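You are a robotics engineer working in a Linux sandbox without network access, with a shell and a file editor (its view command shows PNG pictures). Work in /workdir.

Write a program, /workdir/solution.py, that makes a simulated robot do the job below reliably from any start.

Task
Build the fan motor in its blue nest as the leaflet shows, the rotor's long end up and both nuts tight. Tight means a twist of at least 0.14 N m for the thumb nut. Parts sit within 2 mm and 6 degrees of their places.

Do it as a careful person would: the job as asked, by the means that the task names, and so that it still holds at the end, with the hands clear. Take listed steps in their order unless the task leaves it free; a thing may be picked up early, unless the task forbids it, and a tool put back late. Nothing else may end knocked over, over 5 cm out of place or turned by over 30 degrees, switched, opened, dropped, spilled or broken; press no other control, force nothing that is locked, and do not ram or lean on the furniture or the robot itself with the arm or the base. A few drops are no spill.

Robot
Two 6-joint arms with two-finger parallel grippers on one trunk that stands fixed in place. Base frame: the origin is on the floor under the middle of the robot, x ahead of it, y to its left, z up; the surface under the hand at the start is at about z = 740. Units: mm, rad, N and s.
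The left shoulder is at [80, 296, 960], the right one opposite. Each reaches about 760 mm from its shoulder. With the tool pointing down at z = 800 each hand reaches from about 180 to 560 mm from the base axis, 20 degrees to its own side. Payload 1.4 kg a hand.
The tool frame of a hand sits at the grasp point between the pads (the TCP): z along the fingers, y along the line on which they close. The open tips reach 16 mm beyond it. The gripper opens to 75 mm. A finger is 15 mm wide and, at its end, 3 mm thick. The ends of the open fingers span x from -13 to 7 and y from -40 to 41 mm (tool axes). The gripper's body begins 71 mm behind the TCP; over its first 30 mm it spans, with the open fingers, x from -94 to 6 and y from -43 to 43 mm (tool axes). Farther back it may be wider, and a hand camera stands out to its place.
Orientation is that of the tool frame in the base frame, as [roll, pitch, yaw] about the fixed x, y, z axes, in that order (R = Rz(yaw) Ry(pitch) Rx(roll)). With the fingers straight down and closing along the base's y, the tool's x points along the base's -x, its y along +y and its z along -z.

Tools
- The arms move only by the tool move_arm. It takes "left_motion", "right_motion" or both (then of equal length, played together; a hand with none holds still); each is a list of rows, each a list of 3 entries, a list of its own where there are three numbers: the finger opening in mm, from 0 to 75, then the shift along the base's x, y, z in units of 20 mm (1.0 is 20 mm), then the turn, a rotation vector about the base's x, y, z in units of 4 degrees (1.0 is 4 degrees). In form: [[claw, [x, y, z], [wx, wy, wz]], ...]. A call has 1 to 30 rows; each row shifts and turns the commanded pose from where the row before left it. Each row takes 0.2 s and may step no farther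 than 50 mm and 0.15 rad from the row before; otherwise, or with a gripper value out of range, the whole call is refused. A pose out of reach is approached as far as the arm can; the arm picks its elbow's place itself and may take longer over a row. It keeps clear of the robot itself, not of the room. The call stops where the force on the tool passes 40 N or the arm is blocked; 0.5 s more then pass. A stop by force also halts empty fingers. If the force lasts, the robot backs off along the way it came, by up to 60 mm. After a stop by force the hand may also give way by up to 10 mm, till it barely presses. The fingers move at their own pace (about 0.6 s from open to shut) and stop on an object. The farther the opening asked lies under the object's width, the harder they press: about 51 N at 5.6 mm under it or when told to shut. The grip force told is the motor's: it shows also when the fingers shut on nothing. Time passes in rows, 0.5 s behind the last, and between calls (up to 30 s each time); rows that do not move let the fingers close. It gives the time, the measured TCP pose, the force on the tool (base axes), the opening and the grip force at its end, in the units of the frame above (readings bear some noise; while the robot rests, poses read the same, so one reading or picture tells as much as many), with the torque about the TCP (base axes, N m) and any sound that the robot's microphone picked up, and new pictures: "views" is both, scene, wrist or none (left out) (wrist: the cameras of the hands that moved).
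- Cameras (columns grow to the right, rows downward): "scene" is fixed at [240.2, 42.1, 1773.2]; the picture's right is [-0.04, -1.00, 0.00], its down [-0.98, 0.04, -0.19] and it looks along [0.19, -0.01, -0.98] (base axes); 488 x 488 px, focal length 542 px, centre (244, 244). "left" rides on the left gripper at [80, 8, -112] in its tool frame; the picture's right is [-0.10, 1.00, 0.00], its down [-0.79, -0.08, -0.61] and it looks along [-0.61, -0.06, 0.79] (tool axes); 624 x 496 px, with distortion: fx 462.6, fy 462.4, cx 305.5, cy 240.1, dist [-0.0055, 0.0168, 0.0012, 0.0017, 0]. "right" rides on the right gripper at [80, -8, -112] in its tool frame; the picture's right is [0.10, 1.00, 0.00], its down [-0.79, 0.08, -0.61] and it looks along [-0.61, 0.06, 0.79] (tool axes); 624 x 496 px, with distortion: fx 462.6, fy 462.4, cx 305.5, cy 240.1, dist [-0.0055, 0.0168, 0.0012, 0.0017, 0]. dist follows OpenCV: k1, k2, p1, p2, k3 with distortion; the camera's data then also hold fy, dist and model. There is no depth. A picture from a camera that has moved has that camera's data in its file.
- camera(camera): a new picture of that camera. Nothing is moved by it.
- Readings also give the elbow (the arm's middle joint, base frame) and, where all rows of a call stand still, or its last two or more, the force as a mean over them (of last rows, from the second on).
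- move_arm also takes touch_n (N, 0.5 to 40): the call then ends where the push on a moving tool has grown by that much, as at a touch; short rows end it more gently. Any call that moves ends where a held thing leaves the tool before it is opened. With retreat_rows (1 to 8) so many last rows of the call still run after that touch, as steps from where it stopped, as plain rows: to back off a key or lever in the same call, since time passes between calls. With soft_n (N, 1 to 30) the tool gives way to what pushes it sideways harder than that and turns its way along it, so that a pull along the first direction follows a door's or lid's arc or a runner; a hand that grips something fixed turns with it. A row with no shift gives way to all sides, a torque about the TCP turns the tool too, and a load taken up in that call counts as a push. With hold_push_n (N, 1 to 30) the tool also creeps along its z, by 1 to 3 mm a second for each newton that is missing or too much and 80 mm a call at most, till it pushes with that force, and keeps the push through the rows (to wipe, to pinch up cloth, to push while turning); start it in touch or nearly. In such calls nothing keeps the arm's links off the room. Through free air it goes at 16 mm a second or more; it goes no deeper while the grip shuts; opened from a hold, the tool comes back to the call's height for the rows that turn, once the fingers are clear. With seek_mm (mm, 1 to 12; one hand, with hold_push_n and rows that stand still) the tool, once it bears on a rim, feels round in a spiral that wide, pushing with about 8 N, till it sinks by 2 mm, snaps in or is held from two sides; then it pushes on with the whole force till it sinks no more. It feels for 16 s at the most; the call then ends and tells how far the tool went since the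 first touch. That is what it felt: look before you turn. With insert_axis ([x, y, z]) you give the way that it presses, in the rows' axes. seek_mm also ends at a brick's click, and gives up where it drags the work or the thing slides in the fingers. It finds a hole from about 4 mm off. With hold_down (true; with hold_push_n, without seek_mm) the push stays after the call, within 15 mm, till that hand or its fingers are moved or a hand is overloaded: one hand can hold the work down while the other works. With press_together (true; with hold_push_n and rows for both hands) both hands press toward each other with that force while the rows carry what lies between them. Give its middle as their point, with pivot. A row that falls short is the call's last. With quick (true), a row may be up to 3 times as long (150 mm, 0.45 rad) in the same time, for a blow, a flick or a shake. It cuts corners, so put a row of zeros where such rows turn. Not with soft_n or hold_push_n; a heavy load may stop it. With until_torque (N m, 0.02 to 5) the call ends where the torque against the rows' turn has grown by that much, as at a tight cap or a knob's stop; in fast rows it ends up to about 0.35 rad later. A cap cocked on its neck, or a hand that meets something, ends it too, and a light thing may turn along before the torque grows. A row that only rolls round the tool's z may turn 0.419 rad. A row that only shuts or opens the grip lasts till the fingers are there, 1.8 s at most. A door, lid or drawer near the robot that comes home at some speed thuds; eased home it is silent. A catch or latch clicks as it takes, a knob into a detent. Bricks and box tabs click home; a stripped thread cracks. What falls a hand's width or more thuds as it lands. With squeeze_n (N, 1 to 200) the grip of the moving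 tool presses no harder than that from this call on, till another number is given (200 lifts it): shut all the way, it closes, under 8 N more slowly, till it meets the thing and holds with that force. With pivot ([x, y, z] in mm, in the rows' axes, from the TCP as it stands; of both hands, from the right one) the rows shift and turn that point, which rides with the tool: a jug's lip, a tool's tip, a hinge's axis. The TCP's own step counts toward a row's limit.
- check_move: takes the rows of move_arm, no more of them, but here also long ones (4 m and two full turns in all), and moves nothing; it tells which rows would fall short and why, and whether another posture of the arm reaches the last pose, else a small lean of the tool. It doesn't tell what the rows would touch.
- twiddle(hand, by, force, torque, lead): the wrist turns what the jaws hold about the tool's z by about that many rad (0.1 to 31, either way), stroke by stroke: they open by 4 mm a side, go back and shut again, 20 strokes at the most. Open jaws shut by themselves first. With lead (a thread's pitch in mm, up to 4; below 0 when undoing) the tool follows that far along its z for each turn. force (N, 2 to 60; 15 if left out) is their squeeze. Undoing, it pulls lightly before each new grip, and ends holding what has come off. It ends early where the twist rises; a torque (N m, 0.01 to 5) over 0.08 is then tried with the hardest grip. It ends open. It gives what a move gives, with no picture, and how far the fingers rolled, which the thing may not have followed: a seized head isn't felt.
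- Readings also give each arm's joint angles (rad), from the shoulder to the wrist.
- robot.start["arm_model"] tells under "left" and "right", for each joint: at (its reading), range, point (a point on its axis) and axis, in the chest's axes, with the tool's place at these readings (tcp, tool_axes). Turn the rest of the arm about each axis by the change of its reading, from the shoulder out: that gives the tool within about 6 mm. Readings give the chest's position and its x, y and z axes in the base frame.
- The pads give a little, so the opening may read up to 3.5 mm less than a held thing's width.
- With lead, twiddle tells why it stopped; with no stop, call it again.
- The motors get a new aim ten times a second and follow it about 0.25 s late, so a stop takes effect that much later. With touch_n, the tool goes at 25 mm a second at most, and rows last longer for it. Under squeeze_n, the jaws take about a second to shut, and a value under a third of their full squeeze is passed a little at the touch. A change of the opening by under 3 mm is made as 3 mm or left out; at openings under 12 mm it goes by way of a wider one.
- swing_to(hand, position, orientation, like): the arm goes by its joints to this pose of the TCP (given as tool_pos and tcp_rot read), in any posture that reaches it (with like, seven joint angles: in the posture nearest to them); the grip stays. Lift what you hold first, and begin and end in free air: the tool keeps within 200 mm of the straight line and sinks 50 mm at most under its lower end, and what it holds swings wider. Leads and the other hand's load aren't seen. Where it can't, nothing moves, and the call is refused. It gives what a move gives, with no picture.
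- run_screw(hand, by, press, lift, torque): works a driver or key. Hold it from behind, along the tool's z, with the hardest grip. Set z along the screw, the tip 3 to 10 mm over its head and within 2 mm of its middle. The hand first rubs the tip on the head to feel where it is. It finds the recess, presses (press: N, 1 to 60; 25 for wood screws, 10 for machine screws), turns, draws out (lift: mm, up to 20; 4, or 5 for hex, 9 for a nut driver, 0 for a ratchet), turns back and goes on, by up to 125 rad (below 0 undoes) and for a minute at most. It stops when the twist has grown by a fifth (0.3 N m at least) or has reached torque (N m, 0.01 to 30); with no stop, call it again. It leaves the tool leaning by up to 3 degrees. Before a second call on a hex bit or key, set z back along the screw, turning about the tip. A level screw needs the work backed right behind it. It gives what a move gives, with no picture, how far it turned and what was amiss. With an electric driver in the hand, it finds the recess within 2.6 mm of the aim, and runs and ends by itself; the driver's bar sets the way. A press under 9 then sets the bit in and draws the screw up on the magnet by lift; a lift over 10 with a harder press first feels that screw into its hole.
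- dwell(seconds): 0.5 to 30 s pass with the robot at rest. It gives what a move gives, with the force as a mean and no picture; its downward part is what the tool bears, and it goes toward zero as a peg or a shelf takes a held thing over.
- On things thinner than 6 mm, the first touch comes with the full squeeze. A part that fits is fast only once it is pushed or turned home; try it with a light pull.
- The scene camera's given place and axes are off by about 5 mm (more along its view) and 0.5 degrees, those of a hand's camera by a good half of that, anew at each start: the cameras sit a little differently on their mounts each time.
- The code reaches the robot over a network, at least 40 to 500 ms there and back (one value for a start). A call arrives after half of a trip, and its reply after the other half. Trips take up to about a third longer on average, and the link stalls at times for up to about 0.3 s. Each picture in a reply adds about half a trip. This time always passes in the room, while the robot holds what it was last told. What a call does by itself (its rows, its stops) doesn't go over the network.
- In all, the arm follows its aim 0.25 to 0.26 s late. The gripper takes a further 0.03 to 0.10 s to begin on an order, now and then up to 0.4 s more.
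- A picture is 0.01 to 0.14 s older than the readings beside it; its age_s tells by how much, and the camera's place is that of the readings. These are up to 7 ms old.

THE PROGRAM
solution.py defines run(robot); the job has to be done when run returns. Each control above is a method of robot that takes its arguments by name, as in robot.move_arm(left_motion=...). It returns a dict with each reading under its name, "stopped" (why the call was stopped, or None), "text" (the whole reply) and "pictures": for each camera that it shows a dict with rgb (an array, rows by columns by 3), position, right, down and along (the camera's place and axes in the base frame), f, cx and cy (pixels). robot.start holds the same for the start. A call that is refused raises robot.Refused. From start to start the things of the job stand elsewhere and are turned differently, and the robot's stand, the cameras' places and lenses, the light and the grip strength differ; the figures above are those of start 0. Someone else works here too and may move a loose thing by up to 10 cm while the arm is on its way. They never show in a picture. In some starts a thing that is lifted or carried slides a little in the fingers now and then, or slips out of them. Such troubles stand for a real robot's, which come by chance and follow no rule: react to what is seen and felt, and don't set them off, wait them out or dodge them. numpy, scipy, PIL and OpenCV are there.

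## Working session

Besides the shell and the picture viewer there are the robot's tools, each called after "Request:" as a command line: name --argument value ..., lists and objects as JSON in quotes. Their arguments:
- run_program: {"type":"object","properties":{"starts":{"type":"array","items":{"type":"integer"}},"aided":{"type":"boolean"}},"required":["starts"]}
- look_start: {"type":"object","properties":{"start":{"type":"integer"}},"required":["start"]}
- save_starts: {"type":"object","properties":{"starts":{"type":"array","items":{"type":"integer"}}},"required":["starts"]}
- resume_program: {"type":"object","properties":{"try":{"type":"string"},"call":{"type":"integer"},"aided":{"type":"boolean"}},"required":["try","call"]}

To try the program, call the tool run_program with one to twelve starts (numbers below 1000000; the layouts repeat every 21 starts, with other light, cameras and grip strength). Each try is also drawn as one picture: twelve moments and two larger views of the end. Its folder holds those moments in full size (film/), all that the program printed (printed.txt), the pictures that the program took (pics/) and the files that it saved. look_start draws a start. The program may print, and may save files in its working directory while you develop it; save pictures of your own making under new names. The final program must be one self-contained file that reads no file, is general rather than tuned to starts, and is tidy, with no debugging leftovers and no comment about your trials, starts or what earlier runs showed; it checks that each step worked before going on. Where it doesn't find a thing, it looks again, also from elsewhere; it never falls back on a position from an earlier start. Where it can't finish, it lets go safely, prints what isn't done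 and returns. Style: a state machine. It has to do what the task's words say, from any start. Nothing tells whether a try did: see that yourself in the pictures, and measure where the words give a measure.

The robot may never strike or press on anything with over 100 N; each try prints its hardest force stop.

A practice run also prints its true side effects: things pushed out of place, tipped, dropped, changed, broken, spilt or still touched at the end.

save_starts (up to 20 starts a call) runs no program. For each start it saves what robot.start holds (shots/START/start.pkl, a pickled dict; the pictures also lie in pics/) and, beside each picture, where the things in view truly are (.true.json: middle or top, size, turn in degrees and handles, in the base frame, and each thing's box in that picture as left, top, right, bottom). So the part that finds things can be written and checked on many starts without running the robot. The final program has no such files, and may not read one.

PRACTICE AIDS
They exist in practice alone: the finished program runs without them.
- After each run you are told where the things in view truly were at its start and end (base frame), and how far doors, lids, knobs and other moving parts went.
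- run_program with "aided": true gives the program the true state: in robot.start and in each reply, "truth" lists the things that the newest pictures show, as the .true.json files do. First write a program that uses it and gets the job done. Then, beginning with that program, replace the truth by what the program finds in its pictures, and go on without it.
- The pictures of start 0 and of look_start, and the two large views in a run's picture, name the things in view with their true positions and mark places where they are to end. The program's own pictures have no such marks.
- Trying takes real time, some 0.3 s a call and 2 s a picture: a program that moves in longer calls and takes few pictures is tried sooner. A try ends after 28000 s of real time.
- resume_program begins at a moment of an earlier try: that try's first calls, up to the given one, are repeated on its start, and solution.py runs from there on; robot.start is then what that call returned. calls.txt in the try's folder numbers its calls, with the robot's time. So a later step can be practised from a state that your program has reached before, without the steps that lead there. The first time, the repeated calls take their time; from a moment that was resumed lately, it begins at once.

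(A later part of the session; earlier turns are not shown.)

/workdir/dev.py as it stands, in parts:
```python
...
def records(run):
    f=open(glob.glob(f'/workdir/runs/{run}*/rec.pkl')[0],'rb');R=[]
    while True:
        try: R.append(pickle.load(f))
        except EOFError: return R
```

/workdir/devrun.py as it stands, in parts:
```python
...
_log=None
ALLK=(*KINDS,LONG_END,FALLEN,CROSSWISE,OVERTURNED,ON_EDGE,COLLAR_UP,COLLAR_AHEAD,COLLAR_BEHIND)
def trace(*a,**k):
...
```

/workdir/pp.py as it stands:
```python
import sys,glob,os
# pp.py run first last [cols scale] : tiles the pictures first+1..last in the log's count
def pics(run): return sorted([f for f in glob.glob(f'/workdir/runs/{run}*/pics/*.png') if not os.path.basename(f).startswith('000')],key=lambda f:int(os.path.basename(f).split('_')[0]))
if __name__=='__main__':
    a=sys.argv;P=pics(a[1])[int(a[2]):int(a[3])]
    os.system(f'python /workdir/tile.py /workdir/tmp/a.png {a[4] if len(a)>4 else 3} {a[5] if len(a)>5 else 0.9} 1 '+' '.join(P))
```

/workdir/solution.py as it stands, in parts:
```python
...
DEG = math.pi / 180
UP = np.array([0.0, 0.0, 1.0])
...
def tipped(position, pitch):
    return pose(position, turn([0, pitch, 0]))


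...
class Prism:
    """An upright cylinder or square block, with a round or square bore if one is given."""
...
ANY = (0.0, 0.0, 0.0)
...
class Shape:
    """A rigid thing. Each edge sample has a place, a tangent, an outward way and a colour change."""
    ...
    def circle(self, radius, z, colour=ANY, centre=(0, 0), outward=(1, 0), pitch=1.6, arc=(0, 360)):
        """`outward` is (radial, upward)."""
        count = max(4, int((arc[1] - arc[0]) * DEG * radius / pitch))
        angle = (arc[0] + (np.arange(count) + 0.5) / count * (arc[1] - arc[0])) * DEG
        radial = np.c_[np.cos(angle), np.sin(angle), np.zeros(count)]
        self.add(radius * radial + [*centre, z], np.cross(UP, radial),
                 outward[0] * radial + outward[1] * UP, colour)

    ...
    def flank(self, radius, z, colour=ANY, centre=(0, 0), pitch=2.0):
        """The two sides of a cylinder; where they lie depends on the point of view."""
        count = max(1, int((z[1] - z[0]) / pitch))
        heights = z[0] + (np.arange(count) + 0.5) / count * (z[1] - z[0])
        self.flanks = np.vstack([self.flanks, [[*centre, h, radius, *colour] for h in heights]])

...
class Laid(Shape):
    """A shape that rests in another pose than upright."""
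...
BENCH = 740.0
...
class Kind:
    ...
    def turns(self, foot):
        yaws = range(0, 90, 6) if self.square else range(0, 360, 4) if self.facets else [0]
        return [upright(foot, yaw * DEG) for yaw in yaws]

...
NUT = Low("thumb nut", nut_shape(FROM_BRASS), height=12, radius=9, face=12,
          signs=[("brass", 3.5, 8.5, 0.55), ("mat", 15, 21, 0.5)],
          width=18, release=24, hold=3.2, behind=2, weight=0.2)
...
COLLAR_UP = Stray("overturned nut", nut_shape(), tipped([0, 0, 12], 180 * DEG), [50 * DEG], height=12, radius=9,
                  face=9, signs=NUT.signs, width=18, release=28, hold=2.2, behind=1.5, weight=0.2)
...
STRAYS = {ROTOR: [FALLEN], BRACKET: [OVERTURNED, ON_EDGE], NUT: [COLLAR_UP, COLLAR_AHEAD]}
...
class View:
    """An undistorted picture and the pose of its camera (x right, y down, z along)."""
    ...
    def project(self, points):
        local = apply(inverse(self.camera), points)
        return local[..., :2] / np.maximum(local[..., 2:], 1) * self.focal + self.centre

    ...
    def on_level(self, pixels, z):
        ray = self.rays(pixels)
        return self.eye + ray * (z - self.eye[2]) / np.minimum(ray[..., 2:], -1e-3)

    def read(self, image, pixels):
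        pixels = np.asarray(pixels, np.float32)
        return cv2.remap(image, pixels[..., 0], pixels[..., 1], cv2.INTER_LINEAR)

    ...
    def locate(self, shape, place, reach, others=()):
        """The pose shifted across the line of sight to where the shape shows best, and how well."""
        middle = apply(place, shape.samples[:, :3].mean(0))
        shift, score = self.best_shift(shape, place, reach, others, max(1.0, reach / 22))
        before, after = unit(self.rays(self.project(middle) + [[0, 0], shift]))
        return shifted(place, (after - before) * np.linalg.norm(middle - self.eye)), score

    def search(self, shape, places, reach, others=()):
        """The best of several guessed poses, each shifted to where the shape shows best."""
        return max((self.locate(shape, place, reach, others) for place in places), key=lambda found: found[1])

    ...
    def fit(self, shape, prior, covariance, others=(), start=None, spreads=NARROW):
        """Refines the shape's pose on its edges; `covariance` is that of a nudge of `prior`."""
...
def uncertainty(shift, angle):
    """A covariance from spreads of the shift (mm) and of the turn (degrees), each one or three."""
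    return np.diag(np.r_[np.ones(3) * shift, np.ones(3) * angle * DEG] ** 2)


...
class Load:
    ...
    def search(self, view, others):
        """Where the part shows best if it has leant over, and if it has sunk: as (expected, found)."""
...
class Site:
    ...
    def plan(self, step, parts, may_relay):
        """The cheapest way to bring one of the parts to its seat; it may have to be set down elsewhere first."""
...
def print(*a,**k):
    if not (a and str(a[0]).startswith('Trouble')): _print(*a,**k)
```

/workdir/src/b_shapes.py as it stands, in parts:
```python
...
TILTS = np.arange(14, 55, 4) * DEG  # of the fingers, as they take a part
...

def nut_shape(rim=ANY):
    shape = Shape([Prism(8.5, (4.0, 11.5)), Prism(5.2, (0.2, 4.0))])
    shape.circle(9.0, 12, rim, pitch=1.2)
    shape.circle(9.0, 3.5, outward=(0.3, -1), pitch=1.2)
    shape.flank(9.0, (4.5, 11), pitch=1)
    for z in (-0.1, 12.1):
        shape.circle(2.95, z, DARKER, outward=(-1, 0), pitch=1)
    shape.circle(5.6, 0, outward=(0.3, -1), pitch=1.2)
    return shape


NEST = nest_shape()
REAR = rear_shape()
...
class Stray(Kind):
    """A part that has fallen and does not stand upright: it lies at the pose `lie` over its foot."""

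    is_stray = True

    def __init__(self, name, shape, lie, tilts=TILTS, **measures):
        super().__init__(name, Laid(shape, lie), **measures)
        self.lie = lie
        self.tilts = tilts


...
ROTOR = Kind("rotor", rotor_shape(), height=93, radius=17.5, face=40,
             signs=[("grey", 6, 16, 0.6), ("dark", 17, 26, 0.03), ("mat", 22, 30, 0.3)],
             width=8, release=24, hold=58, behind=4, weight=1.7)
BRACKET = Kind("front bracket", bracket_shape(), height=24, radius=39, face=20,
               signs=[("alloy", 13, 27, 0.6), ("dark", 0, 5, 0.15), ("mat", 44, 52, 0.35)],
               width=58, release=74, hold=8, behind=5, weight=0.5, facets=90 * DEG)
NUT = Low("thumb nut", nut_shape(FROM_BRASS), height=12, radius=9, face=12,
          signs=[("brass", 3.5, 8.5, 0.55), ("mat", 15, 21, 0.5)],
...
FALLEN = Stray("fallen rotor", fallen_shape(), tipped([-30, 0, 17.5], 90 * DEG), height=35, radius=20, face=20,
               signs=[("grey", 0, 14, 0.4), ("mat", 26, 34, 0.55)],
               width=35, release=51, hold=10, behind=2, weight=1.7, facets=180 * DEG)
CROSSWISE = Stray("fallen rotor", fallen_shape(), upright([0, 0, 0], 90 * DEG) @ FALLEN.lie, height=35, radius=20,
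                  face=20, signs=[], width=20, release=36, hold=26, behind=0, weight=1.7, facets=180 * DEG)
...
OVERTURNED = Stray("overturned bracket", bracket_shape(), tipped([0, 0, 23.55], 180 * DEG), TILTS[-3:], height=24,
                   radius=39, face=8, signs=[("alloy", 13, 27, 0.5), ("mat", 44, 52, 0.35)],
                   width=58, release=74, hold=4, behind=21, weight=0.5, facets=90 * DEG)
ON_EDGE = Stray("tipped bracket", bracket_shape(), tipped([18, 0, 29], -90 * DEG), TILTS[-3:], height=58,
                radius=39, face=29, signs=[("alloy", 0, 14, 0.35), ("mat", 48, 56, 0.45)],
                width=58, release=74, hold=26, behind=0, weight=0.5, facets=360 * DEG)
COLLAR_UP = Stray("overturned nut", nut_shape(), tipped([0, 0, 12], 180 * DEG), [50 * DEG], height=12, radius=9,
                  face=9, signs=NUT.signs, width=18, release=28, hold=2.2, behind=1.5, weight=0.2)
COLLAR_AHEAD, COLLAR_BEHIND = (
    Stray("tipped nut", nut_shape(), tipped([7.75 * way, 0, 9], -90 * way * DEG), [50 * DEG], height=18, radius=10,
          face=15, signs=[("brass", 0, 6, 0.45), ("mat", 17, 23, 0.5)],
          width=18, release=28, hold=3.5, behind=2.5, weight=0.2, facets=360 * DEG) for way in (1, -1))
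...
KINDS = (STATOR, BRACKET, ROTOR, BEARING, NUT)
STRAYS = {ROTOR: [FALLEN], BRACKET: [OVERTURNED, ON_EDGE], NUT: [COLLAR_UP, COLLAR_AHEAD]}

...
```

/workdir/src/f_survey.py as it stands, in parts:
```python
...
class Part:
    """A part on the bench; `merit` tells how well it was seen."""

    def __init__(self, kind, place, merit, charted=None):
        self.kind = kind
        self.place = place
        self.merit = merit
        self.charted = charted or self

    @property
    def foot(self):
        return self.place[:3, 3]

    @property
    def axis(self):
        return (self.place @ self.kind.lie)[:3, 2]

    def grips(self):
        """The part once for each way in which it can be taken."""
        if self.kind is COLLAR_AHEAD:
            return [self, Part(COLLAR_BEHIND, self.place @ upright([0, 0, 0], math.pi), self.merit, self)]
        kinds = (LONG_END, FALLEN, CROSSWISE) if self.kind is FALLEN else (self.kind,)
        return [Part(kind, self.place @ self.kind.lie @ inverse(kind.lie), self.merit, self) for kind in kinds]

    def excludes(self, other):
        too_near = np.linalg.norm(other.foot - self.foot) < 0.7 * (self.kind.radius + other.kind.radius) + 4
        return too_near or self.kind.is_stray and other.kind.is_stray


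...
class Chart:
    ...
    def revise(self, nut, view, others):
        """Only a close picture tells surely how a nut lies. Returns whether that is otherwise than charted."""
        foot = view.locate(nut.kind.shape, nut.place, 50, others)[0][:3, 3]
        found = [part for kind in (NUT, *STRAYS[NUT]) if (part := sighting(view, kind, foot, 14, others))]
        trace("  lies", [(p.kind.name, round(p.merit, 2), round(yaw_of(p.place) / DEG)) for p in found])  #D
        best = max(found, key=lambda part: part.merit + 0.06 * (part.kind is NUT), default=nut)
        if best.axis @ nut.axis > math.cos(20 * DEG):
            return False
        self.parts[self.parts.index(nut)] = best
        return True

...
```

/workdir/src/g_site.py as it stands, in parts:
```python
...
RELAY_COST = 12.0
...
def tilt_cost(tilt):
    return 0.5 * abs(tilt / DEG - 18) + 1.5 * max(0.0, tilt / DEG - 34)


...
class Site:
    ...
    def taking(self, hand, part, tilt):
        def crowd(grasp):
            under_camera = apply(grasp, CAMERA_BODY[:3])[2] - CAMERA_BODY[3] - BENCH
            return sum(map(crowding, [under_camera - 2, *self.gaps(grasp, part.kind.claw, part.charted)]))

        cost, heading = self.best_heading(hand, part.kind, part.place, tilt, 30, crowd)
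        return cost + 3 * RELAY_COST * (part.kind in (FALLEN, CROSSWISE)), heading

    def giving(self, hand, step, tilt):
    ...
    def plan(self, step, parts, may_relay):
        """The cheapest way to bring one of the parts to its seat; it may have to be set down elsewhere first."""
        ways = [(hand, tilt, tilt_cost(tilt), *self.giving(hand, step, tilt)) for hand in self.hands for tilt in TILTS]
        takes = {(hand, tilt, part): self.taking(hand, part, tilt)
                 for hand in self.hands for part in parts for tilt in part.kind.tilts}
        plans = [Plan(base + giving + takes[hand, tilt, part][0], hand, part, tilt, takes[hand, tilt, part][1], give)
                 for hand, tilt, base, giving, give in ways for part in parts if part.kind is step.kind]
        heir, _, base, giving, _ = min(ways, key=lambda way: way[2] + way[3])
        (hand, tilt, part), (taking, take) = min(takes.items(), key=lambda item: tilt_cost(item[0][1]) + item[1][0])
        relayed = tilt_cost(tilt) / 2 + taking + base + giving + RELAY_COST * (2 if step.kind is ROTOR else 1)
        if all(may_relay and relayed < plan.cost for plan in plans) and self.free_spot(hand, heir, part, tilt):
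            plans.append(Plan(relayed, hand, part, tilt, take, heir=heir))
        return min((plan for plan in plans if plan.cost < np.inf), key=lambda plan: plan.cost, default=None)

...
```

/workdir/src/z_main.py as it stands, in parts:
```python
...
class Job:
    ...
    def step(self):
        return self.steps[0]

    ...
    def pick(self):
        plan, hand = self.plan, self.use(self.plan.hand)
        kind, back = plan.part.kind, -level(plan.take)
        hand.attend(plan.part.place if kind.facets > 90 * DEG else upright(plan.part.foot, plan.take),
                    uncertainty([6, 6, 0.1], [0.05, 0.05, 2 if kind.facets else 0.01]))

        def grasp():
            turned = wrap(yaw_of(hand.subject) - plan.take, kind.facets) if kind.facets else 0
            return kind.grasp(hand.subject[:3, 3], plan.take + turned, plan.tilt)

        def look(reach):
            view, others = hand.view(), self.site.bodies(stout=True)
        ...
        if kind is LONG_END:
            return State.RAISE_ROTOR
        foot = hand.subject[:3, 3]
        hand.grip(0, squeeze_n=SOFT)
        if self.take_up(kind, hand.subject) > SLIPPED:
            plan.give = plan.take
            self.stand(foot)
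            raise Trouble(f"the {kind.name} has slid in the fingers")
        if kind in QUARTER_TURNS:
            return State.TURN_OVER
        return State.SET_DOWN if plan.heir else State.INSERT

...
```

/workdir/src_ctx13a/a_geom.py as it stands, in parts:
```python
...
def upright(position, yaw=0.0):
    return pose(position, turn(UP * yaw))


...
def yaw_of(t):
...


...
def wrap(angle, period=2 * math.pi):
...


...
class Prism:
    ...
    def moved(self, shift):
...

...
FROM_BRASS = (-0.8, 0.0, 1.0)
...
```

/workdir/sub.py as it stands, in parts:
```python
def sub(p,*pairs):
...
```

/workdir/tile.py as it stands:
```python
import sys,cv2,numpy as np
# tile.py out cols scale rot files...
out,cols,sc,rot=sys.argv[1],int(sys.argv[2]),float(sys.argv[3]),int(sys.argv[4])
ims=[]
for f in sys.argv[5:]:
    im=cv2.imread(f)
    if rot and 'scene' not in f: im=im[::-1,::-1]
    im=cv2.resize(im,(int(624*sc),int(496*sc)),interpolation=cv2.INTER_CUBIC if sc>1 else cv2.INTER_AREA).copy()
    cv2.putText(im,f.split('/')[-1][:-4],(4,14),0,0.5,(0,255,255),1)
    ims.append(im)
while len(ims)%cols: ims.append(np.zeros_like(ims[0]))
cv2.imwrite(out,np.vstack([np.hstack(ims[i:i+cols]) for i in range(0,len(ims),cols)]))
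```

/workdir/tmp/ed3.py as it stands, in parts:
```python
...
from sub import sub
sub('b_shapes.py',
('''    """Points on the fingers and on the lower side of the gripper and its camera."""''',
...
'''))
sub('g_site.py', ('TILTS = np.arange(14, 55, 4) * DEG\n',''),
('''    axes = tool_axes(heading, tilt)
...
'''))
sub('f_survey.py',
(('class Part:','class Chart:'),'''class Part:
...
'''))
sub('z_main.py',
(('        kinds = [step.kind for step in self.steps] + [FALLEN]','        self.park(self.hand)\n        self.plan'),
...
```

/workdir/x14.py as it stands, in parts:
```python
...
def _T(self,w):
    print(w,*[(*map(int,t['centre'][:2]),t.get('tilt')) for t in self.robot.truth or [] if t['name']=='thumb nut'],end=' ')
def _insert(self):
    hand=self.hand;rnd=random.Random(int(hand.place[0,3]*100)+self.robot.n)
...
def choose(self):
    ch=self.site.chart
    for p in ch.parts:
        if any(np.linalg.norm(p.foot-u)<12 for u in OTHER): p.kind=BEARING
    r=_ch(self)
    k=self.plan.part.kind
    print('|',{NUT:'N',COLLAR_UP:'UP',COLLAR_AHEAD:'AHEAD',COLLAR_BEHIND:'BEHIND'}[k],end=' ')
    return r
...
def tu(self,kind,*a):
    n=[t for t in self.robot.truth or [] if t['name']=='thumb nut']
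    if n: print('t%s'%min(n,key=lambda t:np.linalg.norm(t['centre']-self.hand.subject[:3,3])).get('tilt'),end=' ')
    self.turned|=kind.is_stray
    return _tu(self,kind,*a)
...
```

Request:
run_program --starts '[0,2,3,7,9,11]' --aided true

```text
start 0: the program ran to its end; ended at 355 s after 158 calls; force stops 0; side effects: none; picture: runs/089_start0/film.png
truly, at the start (base frame, mm): ball bearing middle [375.0, 290.0, 743.0], turned 59.0 degrees; ball bearing middle [471.0, 242.0, 743.0], turned 153.0 degrees; wound stator middle [564.0, 305.0, 758.0], turned -24.0 degrees; rotor middle [667.0, 159.0, 786.0], turned -28.0 degrees; front motor bracket middle [454.0, -231.0, 752.0], turned 71.0 degrees; thumb nut middle [640.0, 85.0, 746.0], turned -143.0 degrees; thumb nut middle [513.0, -36.0, 746.0], turned 20.0 degrees; rear motor bracket middle [535.0, 90.0, 783.0], turned -90.0 degrees
truly, at the end (base frame, mm): ball bearing middle [375.0, 290.0, 743.0], turned 59.0 degrees; ball bearing middle [471.0, 242.0, 743.0], turned 153.0 degrees; wound stator middle [564.0, 305.0, 758.0], turned -24.0 degrees; rotor middle [667.0, 159.0, 786.0], turned -28.0 degrees; front motor bracket middle [454.0, -231.0, 752.0], turned 71.0 degrees; thumb nut middle [640.0, 85.0, 746.0], turned -143.0 degrees; thumb nut middle [373.0, 127.0, 746.0], turned -156.0 degrees; rear motor bracket middle [535.0, 90.0, 783.0], turned -90.0 degrees; motor leaflet middle [810.0, 169.0, 873.0], turned -88.0 degrees
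| N t0 
@31 drop | N | AHEAD t90 | N t0 RIGHTED @71 
@74 drop | N t0 
@91 drop | AHEAD t90 | N t0 RIGHTED @149

start 2: the program ran to its end; ended at 723 s after 266 calls; force stops 0; side effects: none; picture: runs/089_start2/film.png
truly, at the start (base frame, mm): ball bearing middle [653.0, -1.0, 743.0], turned -92.0 degrees; ball bearing middle [451.0, 244.0, 743.0], turned 97.0 degrees; wound stator middle [550.0, 179.0, 758.0], turned 141.0 degrees; rotor middle [651.0, 152.0, 786.0], turned 0.0 degrees; front motor bracket middle [400.0, -45.0, 752.0], turned 44.0 degrees; thumb nut middle [461.0, 170.0, 746.0], turned -140.0 degrees; thumb nut middle [542.0, -231.0, 746.0], turned 5.0 degrees; rear motor bracket middle [535.0, 40.0, 783.0], turned -90.0 degrees
truly, at the end (base frame, mm): ball bearing middle [653.0, -1.0, 743.0], turned -92.0 degrees; ball bearing middle [451.0, 244.0, 743.0], turned 97.0 degrees; wound stator middle [550.0, 179.0, 758.0], turned 141.0 degrees; rotor middle [651.0, 152.0, 786.0], turned 0.0 degrees; front motor bracket middle [400.0, -45.0, 752.0], turned 44.0 degrees; thumb nut middle [323.0, 43.0, 746.0], turned -126.0 degrees; thumb nut middle [542.0, -231.0, 746.0], turned 5.0 degrees; rear motor bracket middle [535.0, 40.0, 783.0], turned -90.0 degrees
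| N t0 
@31 drop | N | UP t0 <<79 no hand can bring the thumb nut to its place>> <<103 no hand can bring the thumb nut to its place>> | AHEAD t90 | N t0 RIGHTED @166 
@169 drop | N | UP t0 | AHEAD t90 | N t0 RIGHTED @257

start 3: the program ran to its end; ended at 529 s after 222 calls; force stops 0; side effects: none; picture: runs/089_start3/film.png
truly, at the start (base frame, mm): ball bearing middle [472.0, 294.0, 743.0], turned -137.0 degrees; ball bearing middle [496.0, -4.0, 743.0], turned 70.0 degrees; wound stator middle [631.0, 168.0, 758.0], turned -161.0 degrees; rotor middle [515.0, -62.0, 786.0], turned -133.0 degrees; front motor bracket middle [390.0, -64.0, 752.0], turned 76.0 degrees; thumb nut middle [582.0, 289.0, 746.0], turned -27.0 degrees; thumb nut middle [424.0, 184.0, 746.0], turned -149.0 degrees; rear motor bracket middle [535.0, 140.0, 783.0], turned -90.0 degrees
truly, at the end (base frame, mm): ball bearing middle [472.0, 294.0, 743.0], turned -137.0 degrees; ball bearing middle [496.0, -4.0, 743.0], turned 70.0 degrees; wound stator middle [631.0, 168.0, 758.0], turned -161.0 degrees; rotor middle [515.0, -62.0, 786.0], turned -133.0 degrees; front motor bracket middle [390.0, -64.0, 752.0], turned 76.0 degrees; thumb nut middle [582.0, 289.0, 746.0], turned -27.0 degrees; thumb nut middle [398.0, 51.0, 746.0], turned 164.0 degrees; rear motor bracket middle [535.0, 140.0, 783.0], turned -90.0 degrees; motor leaflet middle [821.0, 89.0, 873.0], turned -90.0 degrees
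| N t0 
@31 drop | N t180 
@51 drop | N | AHEAD t90 | UP t180 | BEHIND | AHEAD t90 | N t0 RIGHTED @177 
@180 drop | N t180 
@198 drop | N t0

start 7: the program ran to its end; ended at 498 s after 221 calls; force stops 0; side effects: none; picture: runs/089_start7/film.png
truly, at the start (base frame, mm): ball bearing middle [628.0, -36.0, 743.0], turned 79.0 degrees; ball bearing middle [508.0, 285.0, 743.0], turned 90.0 degrees; wound stator middle [552.0, 144.0, 758.0], turned 84.0 degrees; rotor middle [653.0, -165.0, 786.0], turned -140.0 degrees; front motor bracket middle [458.0, -261.0, 752.0], turned 138.0 degrees; thumb nut middle [485.0, 122.0, 746.0], turned -124.0 degrees; thumb nut middle [435.0, -109.0, 746.0], turned 109.0 degrees; rear motor bracket middle [535.0, -10.0, 783.0], turned -90.0 degrees
truly, at the end (base frame, mm): ball bearing middle [628.0, -36.0, 743.0], turned 79.0 degrees; ball bearing middle [508.0, 285.0, 743.0], turned 90.0 degrees; wound stator middle [552.0, 144.0, 758.0], turned 84.0 degrees; rotor middle [653.0, -165.0, 786.0], turned -140.0 degrees; front motor bracket middle [458.0, -261.0, 752.0], turned 138.0 degrees; thumb nut middle [485.0, 122.0, 746.0], turned -124.0 degrees; thumb nut middle [312.0, 23.0, 746.0], turned 148.0 degrees; rear motor bracket middle [535.0, -10.0, 783.0], turned -90.0 degrees
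| N t0 
@33 drop | N | UP t1 | BEHIND | BEHIND | BEHIND t90 | N t178 RIGHTED @134 
@137 drop | N t0 
@155 drop | AHEAD t90 | N t0 RIGHTED @212

start 9: the program ran to its end; ended at 478 s after 178 calls; force stops 0; side effects: none; picture: runs/089_start9/film.png
truly, at the start (base frame, mm): ball bearing middle [436.0, 452.0, 743.0], turned 1.0 degrees; ball bearing middle [483.0, 100.0, 743.0], turned 41.0 degrees; wound stator middle [662.0, 44.0, 758.0], turned 40.0 degrees; rotor middle [470.0, 44.0, 786.0], turned -138.0 degrees; front motor bracket middle [371.0, 148.0, 752.0], turned -74.0 degrees; thumb nut middle [579.0, 288.0, 746.0], turned -91.0 degrees; thumb nut middle [662.0, -103.0, 746.0], turned 128.0 degrees; rear motor bracket middle [535.0, 190.0, 783.0], turned -90.0 degrees
truly, at the end (base frame, mm): ball bearing middle [436.0, 452.0, 743.0], turned 1.0 degrees; ball bearing middle [483.0, 100.0, 743.0], turned 41.0 degrees; wound stator middle [662.0, 44.0, 758.0], turned 40.0 degrees; rotor middle [470.0, 44.0, 786.0], turned -138.0 degrees; front motor bracket middle [371.0, 148.0, 752.0], turned -74.0 degrees; thumb nut middle [477.0, 286.0, 748.0], turned -48.0 degrees; thumb nut middle [662.0, -103.0, 746.0], turned 128.0 degrees; rear motor bracket middle [535.0, 190.0, 783.0], turned -90.0 degrees
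| N t0 
@35 drop | AHEAD t90 | N t0 RIGHTED @92 
@95 drop | N <<103 no hand can bring the thumb nut to its place>> <<127 no hand can bring the thumb nut to its place>> <<151 no hand can bring the thumb nut to its place>> Not done: first nut, second nut, lower bearing, stator, rotor, upper bearing, front bracket.
<<176 no hand can bring the thumb nut to its place>>

start 11: the program ran to its end; ended at 584 s after 240 calls; force stops 0; side effects: none; picture: runs/089_start11/film.png
truly, at the start (base frame, mm): ball bearing middle [439.0, 90.0, 743.0], turned -29.0 degrees; ball bearing middle [390.0, 182.0, 743.0], turned 96.0 degrees; wound stator middle [481.0, 213.0, 758.0], turned 102.0 degrees; rotor middle [433.0, 13.0, 786.0], turned -5.0 degrees; front motor bracket middle [620.0, -196.0, 752.0], turned 105.0 degrees; thumb nut middle [654.0, -73.0, 746.0], turned 161.0 degrees; thumb nut middle [550.0, -296.0, 746.0], turned -51.0 degrees; rear motor bracket middle [535.0, 40.0, 783.0], turned -90.0 degrees
truly, at the end (base frame, mm): ball bearing middle [439.0, 90.0, 743.0], turned -29.0 degrees; ball bearing middle [390.0, 182.0, 743.0], turned 96.0 degrees; wound stator middle [481.0, 213.0, 758.0], turned 102.0 degrees; rotor middle [433.0, 13.0, 786.0], turned -5.0 degrees; front motor bracket middle [620.0, -196.0, 752.0], turned 105.0 degrees; thumb nut middle [654.0, -73.0, 746.0], turned 161.0 degrees; thumb nut middle [289.0, -44.0, 746.0], turned -61.0 degrees; rear motor bracket middle [535.0, 40.0, 783.0], turned -90.0 degrees
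| N t0 
@34 drop | N | UP t180 | AHEAD <<83 the tipped nut is no longer where it was>> | AHEAD t90 | N <<157 the fingers do not get round the thumb nut>> | N t0 RIGHTED @176 
@179 drop | N t0 
@199 drop | N t180 
@217 drop | N t0
```

```bash
cd /workdir && for s in 2 3 7 11; do echo "-- $s"; grep "== PICK\|lies\|  see \|\[h" runs/089_start$s/log.txt | sed 's/ \[ *-\?[0-9].*miss.*//; s/ t [0-9.]* real.*//; s/== PICK first nut/\n/; s/thumb nut/N/; s/overturned nut/UP/; s/tipped nut/SIDE/; s/ at \[.*//' | tr -d "'" | tr '\n' ' ' | sed 's/ call/\ncall/g'; echo; done
```

```text
-- 2
 
call 20 pics 16   lies [(N, np.float64(0.77), 0)]   see 0.97   see 0.92   see 0.94   see 0.95 [h0.93]  
call 37 pics 26   lies [(N, np.float64(0.56), 0), (UP, np.float64(0.65), 0)]  
call 39 pics 27   lies [(UP, np.float64(0.66), 0)]   see 0.83   see 0.78   see 0.78   see 0.76 [h0.73] [h0.70] stood [-1.16  1.07  3.29  0.73  0.17  0.  ]  
call 128 pics 89   lies [(SIDE, np.float64(0.62), -93)]   see 0.76   see 0.61   see 0.68   see 0.7  slid [ 0.77 -0.08 -0.47  0.06  5.19  0.04][h0.70] [h0.70] stood [-0.96 -0.67 -0.14 -0.01  0.18 -0.  ]  
call 157 pics 100   lies [(N, np.float64(0.74), 0)]   see 0.92   see 0.9   see 0.91   see 0.89 [h0.89]  
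call 175 pics 110   lies [(N, np.float64(0.55), 0), (UP, np.float64(0.62), 0)]  
call 177 pics 111   lies [(UP, np.float64(0.64), 0)]   see 0.81   see 0.84   see 0.75   see 0.75 [h0.76] [h0.73] stood [-0.23 -0.49  5.26  0.28  0.22  0.  ]  
call 217 pics 135   lies [(SIDE, np.float64(0.51), -51)]   see 0.72   see 0.71   see 0.73   see 0.73  slid [ 0.91 -0.03 -0.48  0.08  5.26  0.05][h0.74] [h0.71] stood [-2.55  0.23 -0.63  0.    0.44 -0.  ]  
call 243 pics 146   lies [(N, np.float64(0.76), 0)]   see 0.95   see 0.88   see 0.88   see 0.92   see 0.9 [h0.89] [h0.90] stood [ 1.58 -0.19 -0.43 -0.18 -0.17 -0.  ] 
-- 3
 
call 20 pics 16   lies [(N, np.float64(0.7), 0)]   see 0.9   see 0.92   see 0.84   see 0.82 [h0.88]  
call 37 pics 26   lies [(N, np.float64(0.62), 0), (UP, np.float64(0.59), 0)]   see 0.81   see 0.7   see 0.58   see 0.66  slid [-1.02  0.17 -0.22 -0.03 -4.85  0.06][h0.61]  
call 57 pics 36   lies [(SIDE, np.float64(0.64), -37)]  
call 59 pics 37   lies [(SIDE, np.float64(0.54), -40)]   see 0.76   see 0.78   see 0.7   see 0.73  slid [ 0.72  0.03 -0.16  0.04  4.23  0.03][h0.74] [h0.84] stood [ 0.41 -1.29 -1.16 -0.3   0.16  0.  ]  
call 99 pics 61   lies [(UP, np.float64(0.63), 0)]   see 0.8   see 0.77   see 0.73   see 0.65  slid [ 1.2  -0.08 -0.03 -0.03  6.21  0.05][h0.79] [h0.70] stood [-0.96  0.9   0.42  0.32  0.    0.  ]  
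call 139 pics 85   lies [(SIDE, np.float64(0.54), -102)]  
call 141 pics 86   lies [(SIDE, np.float64(0.59), -97)]   see 0.76   see 0.72   see 0.71   see 0.7 [h0.71] [h0.91] stood [ 1.33 -0.41 -0.54 -0.07  0.03  0.  ]  
call 167 pics 97   lies [(N, np.float64(0.7), 0)]   see 0.89   see 0.89   see 0.87   see 0.86 [h0.91]  
call 186 pics 107   lies [(N, np.float64(0.59), 0), (UP, np.float64(0.6), 0)]   see 0.82   see 0.71   see 0.64   see 0.66  slid [-0.98  0.08 -0.45 -0.08 -4.67 -0.01][h0.62]  
call 204 pics 117   lies [(N, np.float64(0.7), 0)]   see 0.89   see 0.93   see 0.88   see 0.89 [h0.91] [h0.89] stood [ 0.93 -0.71  0.06 -0.    0.04  0.  ] 
-- 7
 
call 20 pics 16   lies [(N, np.float64(0.7), 0)]   see 0.91   see 0.87   see 0.92   see 0.89  slid [ 3.98  0.09  6.83  0.11 -0.21 -0.06][h0.86]  
call 39 pics 26   lies [(N, np.float64(0.57), 0), (UP, np.float64(0.64), 0)]  
call 41 pics 27   lies [(UP, np.float64(0.68), 0)]   see 0.86   see 0.82   see 0.82   see 0.74 [h0.80] [h0.72] stood [0.1  0.59 3.61 0.35 0.   0.  ]  
call 80 pics 51   lies [(SIDE, np.float64(0.54), 58)]  
call 82 pics 52   lies [(SIDE, np.float64(0.53), -115)]  
call 84 pics 53   lies []   see 0.8   see 0.74   see 0.67   see 0.77  slid [ 0.44  0.14 -0.26 -0.08  2.75 -0.06][h0.76] [h0.90] stood [ 0.78 -0.42  3.21 -0.41 -0.01 -0.  ]  
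call 119 pics 71   lies [(N, np.float64(0.61), 0), (UP, np.float64(0.6), 0)]   see 0.79   see 0.61   see 0.65   see 0.63  slid [-1.09  0.08 -0.38  0.14 -5.83 -0.05][h0.68]  
call 143 pics 81   lies [(N, np.float64(0.66), 0)]   see 0.87   see 0.86   see 0.88   see 0.93 [h0.88]  
call 176 pics 104   lies [(SIDE, np.float64(0.57), -26)]   see 0.74   see 0.75   see 0.72   see 0.75  slid [ 0.38 -0.05 -0.42  0.02  3.31  0.01][h0.72] [h0.87] stood [-0.3   0.31  0.36 -0.11  0.4  -0.  ]  
call 203 pics 115   lies [(N, np.float64(0.74), 0)]   see 0.92   see 0.87   see 0.92   see 0.92 [h0.90] [h0.88] stood [ 1.76  0.9   0.23  0.33 -0.29 -0.  ] 
-- 11
 
call 20 pics 16   lies [(N, np.float64(0.69), 0)]   see 0.91   see 0.89   see 0.87   see 0.89 [h0.90]  
call 40 pics 26   lies [(N, np.float64(0.5), 0), (UP, np.float64(0.67), 0)]  
call 42 pics 27   lies [(UP, np.float64(0.6), 0)]   see 0.83   see 0.85   see 0.73   see 0.58 [h0.76] [h0.68] stood [ 1.16  0.57  1.58 -0.13  0.14 -0.  ]  
call 82 pics 51   lies []   see 0.01  
call 107 pics 71   lies []   see 0.71   see 0.69   see 0.69   see 0.67 [h0.70] [h0.75] stood [-0.69  0.38  2.34  0.15  0.45  0.  ]  
call 130 pics 82   lies [(N, np.float64(0.76), 0)]   see 0.93   see 0.91   see 0.87   see 0.95   see 0.89   see 0.88   see 0.88  
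call 166 pics 95   lies [(N, np.float64(0.73), 0)]   see 0.94   see 0.87   see 0.89   see 0.88 [h0.89]  
call 185 pics 105   lies [(N, np.float64(0.55), 0), (UP, np.float64(0.58), 0)]   see 0.78   see 0.65   see 0.67   see 0.69  slid [-0.91  0.31 -0.26 -0.03 -4.84  0.04][h0.67]  
call 205 pics 115   lies [(N, np.float64(0.61), 0), (UP, np.float64(0.6), 0)]   see 0.82   see 0.64   see 0.67   see 0.69  slid [-1.01  0.1  -0.18 -0.09 -6.03  0.04][h0.62]  
call 223 pics 125   lies [(N, np.float64(0.73), 0)]   see 0.92   see 0.92   see 0.87   see 0.88 [h0.89] [h0.87] stood [-0.29  0.74  0.45 -0.25 -0.07 -0.  ] 
```

```bash
cd /workdir && cat t21.py | head -40; cat > t26.py <<'EOF'
# gathers the first close pictures of nuts
import sys,glob,re,pickle,gzip,json,os,numpy as np,cv2
import pp
S={};exec(open('solution.py').read().split('RESUME=')[0],S)
def recs(d):
    out=[];f=open(d+'/rec.pkl','rb')
    while 1:
        try: out.append(pickle.load(f))
        except EOFError: return out
data=[]
for d in sorted(sum((glob.glob(f'runs/{a}_start*') for a in sys.argv[1:]),[])):
    R=recs(d);P=sorted([f for f in glob.glob(d+'/pics/*.png') if not os.path.basename(f).startswith('000')],key=lambda f:int(os.path.basename(f).split('_')[0]))
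    for m in re.finditer(r'== PICK \w+ nut call (\d+) pics (\d+)',open(d+'/log.txt').read()):
        call,pic=int(m[1]),int(m[2])
        open('/tmp/_s.pkl','wb').write(gzip.open(f'{d}/state_{call}_PICK.pkl').read())
        job,_=S['_load']('/tmp/_s.pkl',None);h=job.plan.hand
        r=next((r for r in R if r['what']=='move' and r['n']>call and r['options'].get('views')),None)
        if r is None or pic>=len(P): continue
        j=json.load(open(P[pic][:-4]+'.json'));j['rgb']=cv2.imread(P[pic])[...,::-1]
        data.append(dict(name=d[5:]+':%d'%call,pic=j,camera=r['tool']@h.mount,foot=job.plan.part.foot,tool=r['tool'],side=h.side))
pickle.dump(data,open('tmp/nuts.pkl','wb'))
ims=[]
for i,x in enumerate(data):
    v=S['View'](x['pic']);v.camera=x['camera']
    pl=v.locate(S['NUT'].shape,S['upright'](x['foot']),50)[0];x['foot']=pl[:3,3]
    u,w=v.project(pl[:3,3]+[0,0,7]).astype(int);r=32
    im=cv2.copyMakeBorder(v.rgb.astype(np.uint8),r,r,r,r,0)[w:w+2*r,u:u+2*r][::-1,::-1,::-1]
    im=cv2.resize(im,(160,160),interpolation=cv2.INTER_CUBIC);cv2.putText(im,str(i),(2,14),0,.5,(255,255,255));ims.append(im)
pickle.dump(data,open('tmp/nuts.pkl','wb'))
while len(ims)%10: ims.append(ims[0]*0)
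cv2.imwrite('tmp/a.png',np.vstack([np.hstack(ims[i:i+10]) for i in range(0,len(ims),10)]))
EOF
python t26.py 089
```

```text
import glob,re,sys,numpy as np
G={'first nut':78.3,'second nut':78.3,'upper bearing':102.5}
R={'nut':[],'bearing':[]}
for f in sorted(sum((glob.glob(f'runs/{a}*/log.txt') for a in sys.argv[1:]),[])):
    give=tilt=None
    for seg in open(f).read().split('\n== '):
        m=re.search(r'plan (\w)\w+ \S+ \[.*?\] \[\s*(\S+)\s+(\S+)\s+(\S+)\s*\]',seg)
        if m: hand,tilt,give=m[1],float(m[2]),np.radians(float(m[4]))
        m=re.match(r'INSERT (.*) call',seg)
        if not m or m[1] not in G or give is None: continue
        g=G[m[1]];rows=[(np.array(r[0].split(),float),r[1]) for r in re.findall(r'-> \[.*?\] \[.*?\] \[(.*?)\] (\S*)',seg)]
        on=[p[2]-g for p,push in rows if push=='-2.0' and p[2]>g-1];ins=[p for p,_ in rows if p[2]<g-1.6]
        if not ins: continue
        a=ins[0][:2]@[np.cos(give),np.sin(give)];b=ins[0][:2]@[-np.sin(give),np.cos(give)]
        R[m[1].split()[1]].append((f[5:8]+f[14:17],m[1][0],hand,tilt,len(re.findall(r'-> \[\s*\S+\s+\S+\s*\] \[',seg)),round(a,1),round(b,1),round(float(np.median(on)),1) if on else None))
for k,v in R.items():
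    A=np.array([x[5:7] for x in v]);print(k,len(v),'mean',A.mean(0).round(2),'sd',A.std(0).round(2),'pecks',np.bincount([x[4] for x in v]))
    B=np.array([(x[5],x[7]) for x in v if x[7] is not None]);print(' corr',np.corrcoef(B.T)[0,1].round(2),np.polyfit(B[:,1],B[:,0],1).round(2),B.mean(0).round(2),B.std(0).round(2))
    for x in v:
        if x[4]>=3: print('  ',*x)
```

View /workdir/tmp/a.png

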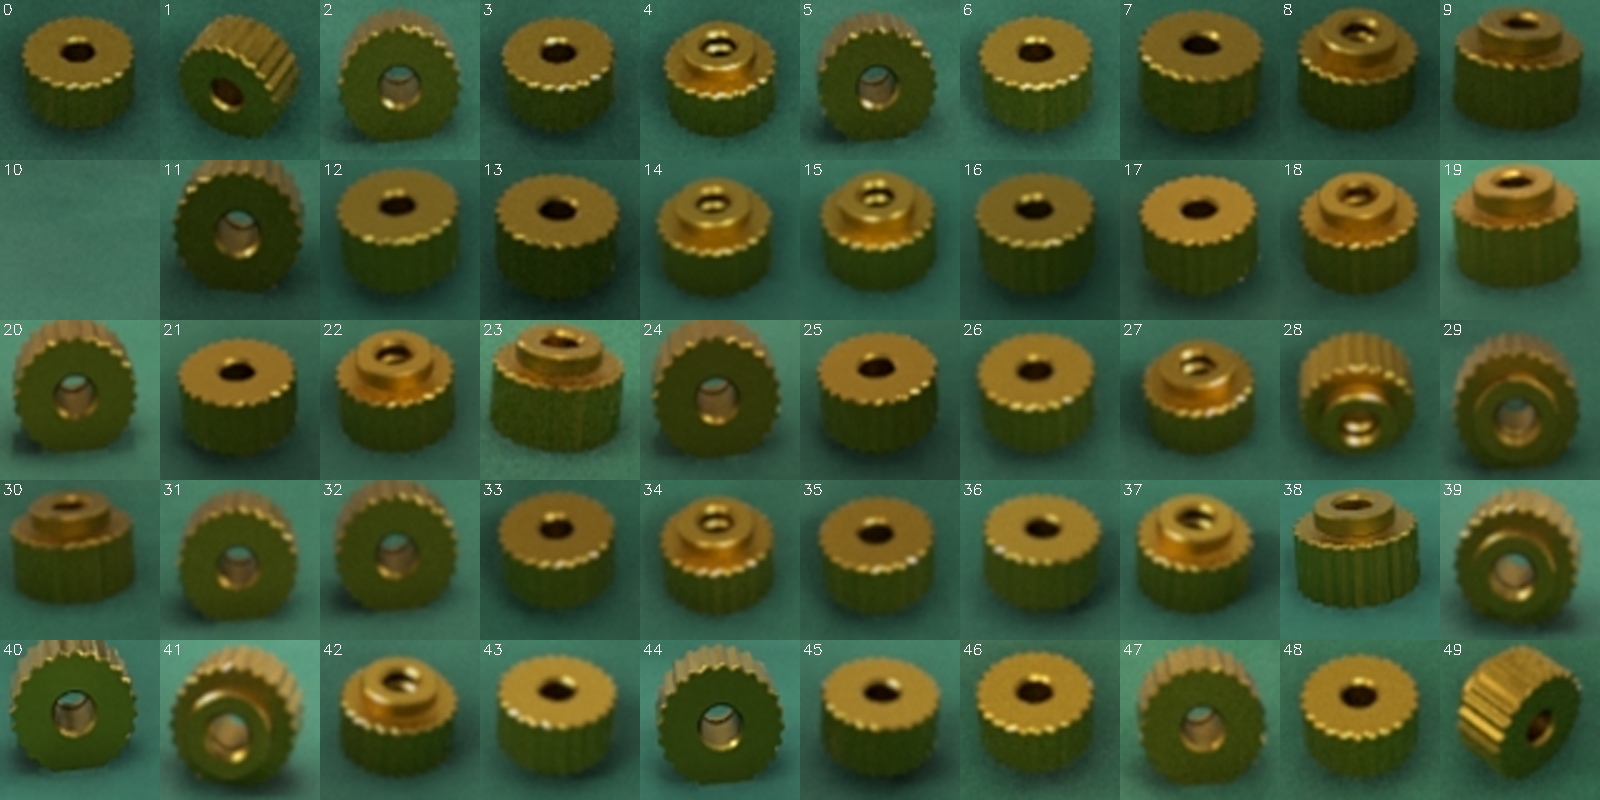

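```bash
cd /workdir && cat > t27.py <<'EOF'
import pickle,numpy as np,sys,itertools
from multiprocessing import Pool
exec(open('solution.py').read().split('RESUME=')[0])
data=pickle.load(open('tmp/nuts.pkl','rb'))
L={}
for k,v in dict(N=[0,3,6,7,12,13,16,17,21,25,26,33,35,36,43,45,46,48],UP=[4,8,9,14,15,18,19,22,23,27,30,34,37,38,42],SIDE=[1,2,5,11,20,24,28,29,31,32,39,40,41,44,47,49]).items():
    for i in v: L[i]=k
def model(rc=5.6,zc=0,zk=3.5,hole=ANY,rh=2.95,flank=0,rimc=ANY,zt=12,base=0):
    s=Shape([Prism(8.5,(zk+.5,11.5)),Prism(rc-.4,(zc+.2,4.5))])
    s.circle(9,zt,pitch=1.2);s.circle(9,zk,rimc,pitch=1.2);s.flank(9,(4.5,11),pitch=1)
    for z in (zc-.1,12.1): s.circle(rh,z,hole,outward=(-1,0),pitch=1)
    s.circle(rc,zc,pitch=1.2)
    if flank: s.flank(rc,(zc+.3,zk),pitch=.8)
    if base: s.circle(rc,zk,pitch=1.2)
    return s
V={}
for i in L:
    V[i]=View(data[i]['pic']);V[i].camera=data[i]['camera']
def ag(i,kind,shape):
    v=V[i];start=v.search(shape,kind.turns(data[i]['foot'])[::3],14)[0]
    start[:3,3]=v.on_level(v.project(start[:3,3]),BENCH)
    return v.fit(shape,start,uncertainty([4,4,.1],[.1,.1,4 if kind.facets else .1])).agreement
def test(o):
    s=Laid(model(**o),COLLAR_UP.lie)
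    r={k:np.array([ag(i,COLLAR_UP,s) for i in L if L[i]==k]) for k in ('N','UP','SIDE')}
    return o,' '.join('%s %.2f[%.2f %.2f]'%(k,a.mean(),a.min(),a.max()) for k,a in r.items())
def side(o):
    o=dict(o);z=o.pop('z')
    s=Laid(model(**o),tipped([7.75,0,z],-90*DEG))
    r={k:np.array([ag(i,KS,s) for i in L if L[i]==k]) for k in ('N','UP','SIDE')}
    return z,o,' '.join('%s %.2f[%.2f %.2f]'%(k,a.mean(),a.min(),a.max()) for k,a in r.items())
KS=STRAYS[NUT][1]
if __name__=='__main__':
    r={k:np.array([ag(i,NUT,NUT.shape) for i in L if L[i]==k]) for k in ('N','UP','SIDE')}
    print('NUT model',' '.join('%s %.2f[%.2f %.2f]'%(k,a.mean(),a.min(),a.max()) for k,a in r.items()))
    with Pool(4) as p:
        for x in p.map(test,eval(sys.argv[1])): print(*x)
        for x in p.map(side,eval(sys.argv[2])): print('side',*x)
EOF
nproc; python t27.py "[{},dict(hole=DARKER),dict(rc=5.3),dict(rc=5.9),dict(rc=6.2),dict(zc=.5),dict(zc=-.5),dict(zk=4),dict(zk=3),dict(flank=1),dict(base=1),dict(zt=11.4),dict(zt=11),dict(rh=2.6),dict(rh=3.3),dict(rimc=FROM_BRASS)]" "[dict(z=9,hole=DARKER),dict(z=8),dict(z=8,rh=3.3)]"
```

```text
2
NUT model N 0.92[0.85 0.97] UP 0.70[0.40 0.82] SIDE 0.41[0.33 0.56]
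{} N 0.66[0.57 0.76] UP 0.85[0.81 0.89] SIDE 0.50[0.38 0.65]
{'hole': (-0.58, -0.58, -0.58)} N 0.62[0.55 0.72] UP 0.82[0.78 0.86] SIDE 0.49[0.42 0.62]
{'rc': 5.3} N 0.64[0.54 0.76] UP 0.80[0.72 0.87] SIDE 0.49[0.38 0.62]
{'rc': 5.9} N 0.67[0.58 0.76] UP 0.89[0.83 0.93] SIDE 0.51[0.39 0.68]
{'rc': 6.2} N 0.66[0.59 0.75] UP 0.88[0.75 0.94] SIDE 0.50[0.41 0.61]
{'zc': 0.5} N 0.65[0.51 0.76] UP 0.87[0.80 0.94] SIDE 0.49[0.35 0.64]
{'zc': -0.5} N 0.64[0.56 0.74] UP 0.82[0.78 0.91] SIDE 0.49[0.38 0.61]
{'zk': 4} N 0.62[0.54 0.74] UP 0.81[0.74 0.88] SIDE 0.50[0.37 0.65]
{'zk': 3} N 0.70[0.60 0.77] UP 0.85[0.70 0.92] SIDE 0.50[0.33 0.65]
{'flank': 1} N 0.62[0.53 0.71] UP 0.84[0.77 0.90] SIDE 0.48[0.38 0.63]
{'base': 1} N 0.57[0.50 0.65] UP 0.82[0.78 0.89] SIDE 0.47[0.34 0.63]
{'zt': 11.4} N 0.62[0.54 0.73] UP 0.87[0.78 0.92] SIDE 0.49[0.37 0.63]
{'zt': 11} N 0.55[0.45 0.67] UP 0.85[0.76 0.95] SIDE 0.50[0.39 0.63]
{'rh': 2.6} N 0.67[0.60 0.78] UP 0.84[0.79 0.91] SIDE 0.51[0.39 0.64]
{'rh': 3.3} N 0.63[0.55 0.72] UP 0.84[0.79 0.90] SIDE 0.49[0.40 0.62]
{'rimc': (-0.8, 0.0, 1.0)} N 0.64[0.55 0.73] UP 0.83[0.77 0.86] SIDE 0.44[0.36 0.58]
side 9 {'hole': (-0.58, -0.58, -0.58)} N 0.61[0.50 0.73] UP 0.47[0.32 0.63] SIDE 0.74[0.64 0.89]
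side 8 {} N 0.65[0.54 0.75] UP 0.55[0.44 0.68] SIDE 0.85[0.75 0.95]
side 8 {'rh': 3.3} N 0.65[0.54 0.73] UP 0.57[0.40 0.76] SIDE 0.86[0.75 0.91]
```

```bash
cd /workdir && python t27.py "[dict(rc=6,zc=.3,zt=11.5),dict(rc=6,zc=.3,zt=11.5,flank=1),dict(rc=6,zc=.3,zt=11.5,base=1),dict(rc=6,zc=.3,zt=11.5,flank=1,base=1),dict(rc=6,zc=0,zt=11.3,flank=1),dict(rc=6,zc=0.3,zt=11.3,flank=1,rh=3.1)]" "[dict(z=8,rc=6,zc=.3,zt=11.5,flank=1),dict(z=8.4,rc=6,zc=.3,zt=11.5,flank=1,rh=3.1)]"
```

```text
NUT model N 0.92[0.85 0.97] UP 0.70[0.40 0.82] SIDE 0.41[0.33 0.56]
{'rc': 6, 'zc': 0.3, 'zt': 11.5} N 0.62[0.52 0.73] UP 0.92[0.87 0.95] SIDE 0.50[0.39 0.64]
{'rc': 6, 'zc': 0.3, 'zt': 11.5, 'flank': 1} N 0.59[0.48 0.69] UP 0.91[0.85 0.95] SIDE 0.50[0.33 0.64]
{'rc': 6, 'zc': 0.3, 'zt': 11.5, 'base': 1} N 0.54[0.45 0.63] UP 0.87[0.83 0.93] SIDE 0.46[0.35 0.66]
{'rc': 6, 'zc': 0.3, 'zt': 11.5, 'flank': 1, 'base': 1} N 0.52[0.44 0.61] UP 0.87[0.82 0.93] SIDE 0.47[0.34 0.64]
{'rc': 6, 'zc': 0, 'zt': 11.3, 'flank': 1} N 0.59[0.50 0.66] UP 0.90[0.86 0.94] SIDE 0.51[0.40 0.64]
{'rc': 6, 'zc': 0.3, 'zt': 11.3, 'flank': 1, 'rh': 3.1} N 0.57[0.44 0.67] UP 0.89[0.83 0.93] SIDE 0.49[0.35 0.65]
side 8 {'rc': 6, 'zc': 0.3, 'zt': 11.5, 'flank': 1} N 0.69[0.54 0.81] UP 0.60[0.40 0.79] SIDE 0.83[0.71 0.93]
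side 8.4 {'rc': 6, 'zc': 0.3, 'zt': 11.5, 'flank': 1, 'rh': 3.1} N 0.69[0.55 0.80] UP 0.59[0.40 0.73] SIDE 0.82[0.71 0.93]
```

```bash
cd /workdir && python - <<'EOF'
from sub import sub
import re
old=open('src_ctx13a/b_shapes.py').read();new=open('src/b_shapes.py').read()
o=old[old.index('def nut_shape'):old.index('NEST = nest_shape')];n=new[new.index('def nut_shape'):new.index('NEST = nest_shape')]
c=new[new.index('COLLAR_UP = '):new.index('\nKINDS = ')]
sub('b_shapes.py',(n,o+'''def tumbled_shape():
    """The nut as it shows when it does not stand on its collar."""
    shape = Shape([Prism(8.5, (4.0, 11.5)), Prism(5.6, (0.5, 4.5))])
    for radius, z in ((9.0, 11.5), (9.0, 3.5), (6.0, 0.3)):
        shape.circle(radius, z, pitch=1.2)
    for z in (0.2, 12.1):
        shape.circle(2.95, z, outward=(-1, 0), pitch=1)
    shape.flank(9.0, (4.5, 11), pitch=1)
    return shape


'''),('nut_shape(FROM_BRASS)','nut_shape()'),
(c,'''COLLAR_UP = Stray("overturned nut", tumbled_shape(), tipped([0, 0, 12], 180 * DEG), TILTS[-2:-1], height=12,
                  radius=9, face=9, signs=NUT.signs, width=18, release=28, hold=2.2, behind=1.5, weight=0.2)
ON_RIM = Stray("tipped nut", tumbled_shape(), tipped([7.5, 0, 8.2], -90 * DEG), TILTS[-2:-1], height=18,
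               radius=10, face=15, signs=[("brass", 0, 6, 0.45), ("mat", 17, 23, 0.5)],
               width=18, release=28, hold=3, behind=2.5, weight=0.2, facets=180 * DEG)
QUARTER_TURNS = {OVERTURNED: ON_EDGE, ON_EDGE: BRACKET, COLLAR_UP: ON_RIM, ON_RIM: NUT}
'''),('[COLLAR_UP, COLLAR_AHEAD]','[COLLAR_UP, ON_RIM]'),
('''it lies at the pose `lie` over its foot."""
''','''it lies at the pose `lie` over its foot.

    Taken at one of its `tilts` it can be turned toward upright; at any other it can only be moved.
    """
'''))
sub('f_survey.py',('''        if self.kind is COLLAR_AHEAD:
            return [self, Part(COLLAR_BEHIND, self.place @ upright([0, 0, 0], math.pi), self.merit, self)]
''',''),('''    @property
    def axis(self):
        return (self.place @ self.kind.lie)[:3, 2]

''',''),
('''part.merit + 0.06 * (part.kind is NUT), default=nut)
        if best.axis @ nut.axis > math.cos(20 * DEG):
''','''part.merit, default=nut)
        if best.kind is nut.kind and abs(wrap(yaw_of(best.place) - yaw_of(nut.place), math.pi)) < 12 * DEG:
'''))
sub('g_site.py',('''        return cost + 3 * RELAY_COST * (part.kind in (FALLEN, CROSSWISE)), heading
''','''        only_moved = part.kind in (FALLEN, CROSSWISE) or tilt not in part.kind.tilts
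        return cost + only_moved * (3 * RELAY_COST + tilt_cost(part.kind.tilts[0])), heading
'''),('for part in parts for tilt in part.kind.tilts}','for part in parts for tilt in TILTS}'))
sub('z_main.py',('''        if kind in QUARTER_TURNS:
''','''        if kind in QUARTER_TURNS and plan.tilt in kind.tilts:
'''),('plan.part.place if kind.facets > 90 * DEG else','plan.part.place if self.step.kind is ROTOR else'))
EOF
sed -i 's/COLLAR_AHEAD,COLLAR_BEHIND/ON_RIM/' devrun.py
python - <<'EOF'
s=open('/workdir/x14.py').read()
s=s.replace("COLLAR_AHEAD:'AHEAD',COLLAR_BEHIND:'BEHIND'}[k]","ON_RIM:'RIM'}[k]+'%.0f'%(self.plan.tilt/DEG)")
s=s.replace("if t['name']=='thumb nut']\n    if n","if t['name']=='thumb nut' and np.linalg.norm(t['centre']-self.hand.subject[:3,3])<50]\n    if n")
s=s.replace("self.turned|=kind.is_stray","self.turned|=kind.is_stray")
open('/workdir/x14.py','w').write(s)
EOF
python build.py dev x14.py
```

```text
(no output)
```

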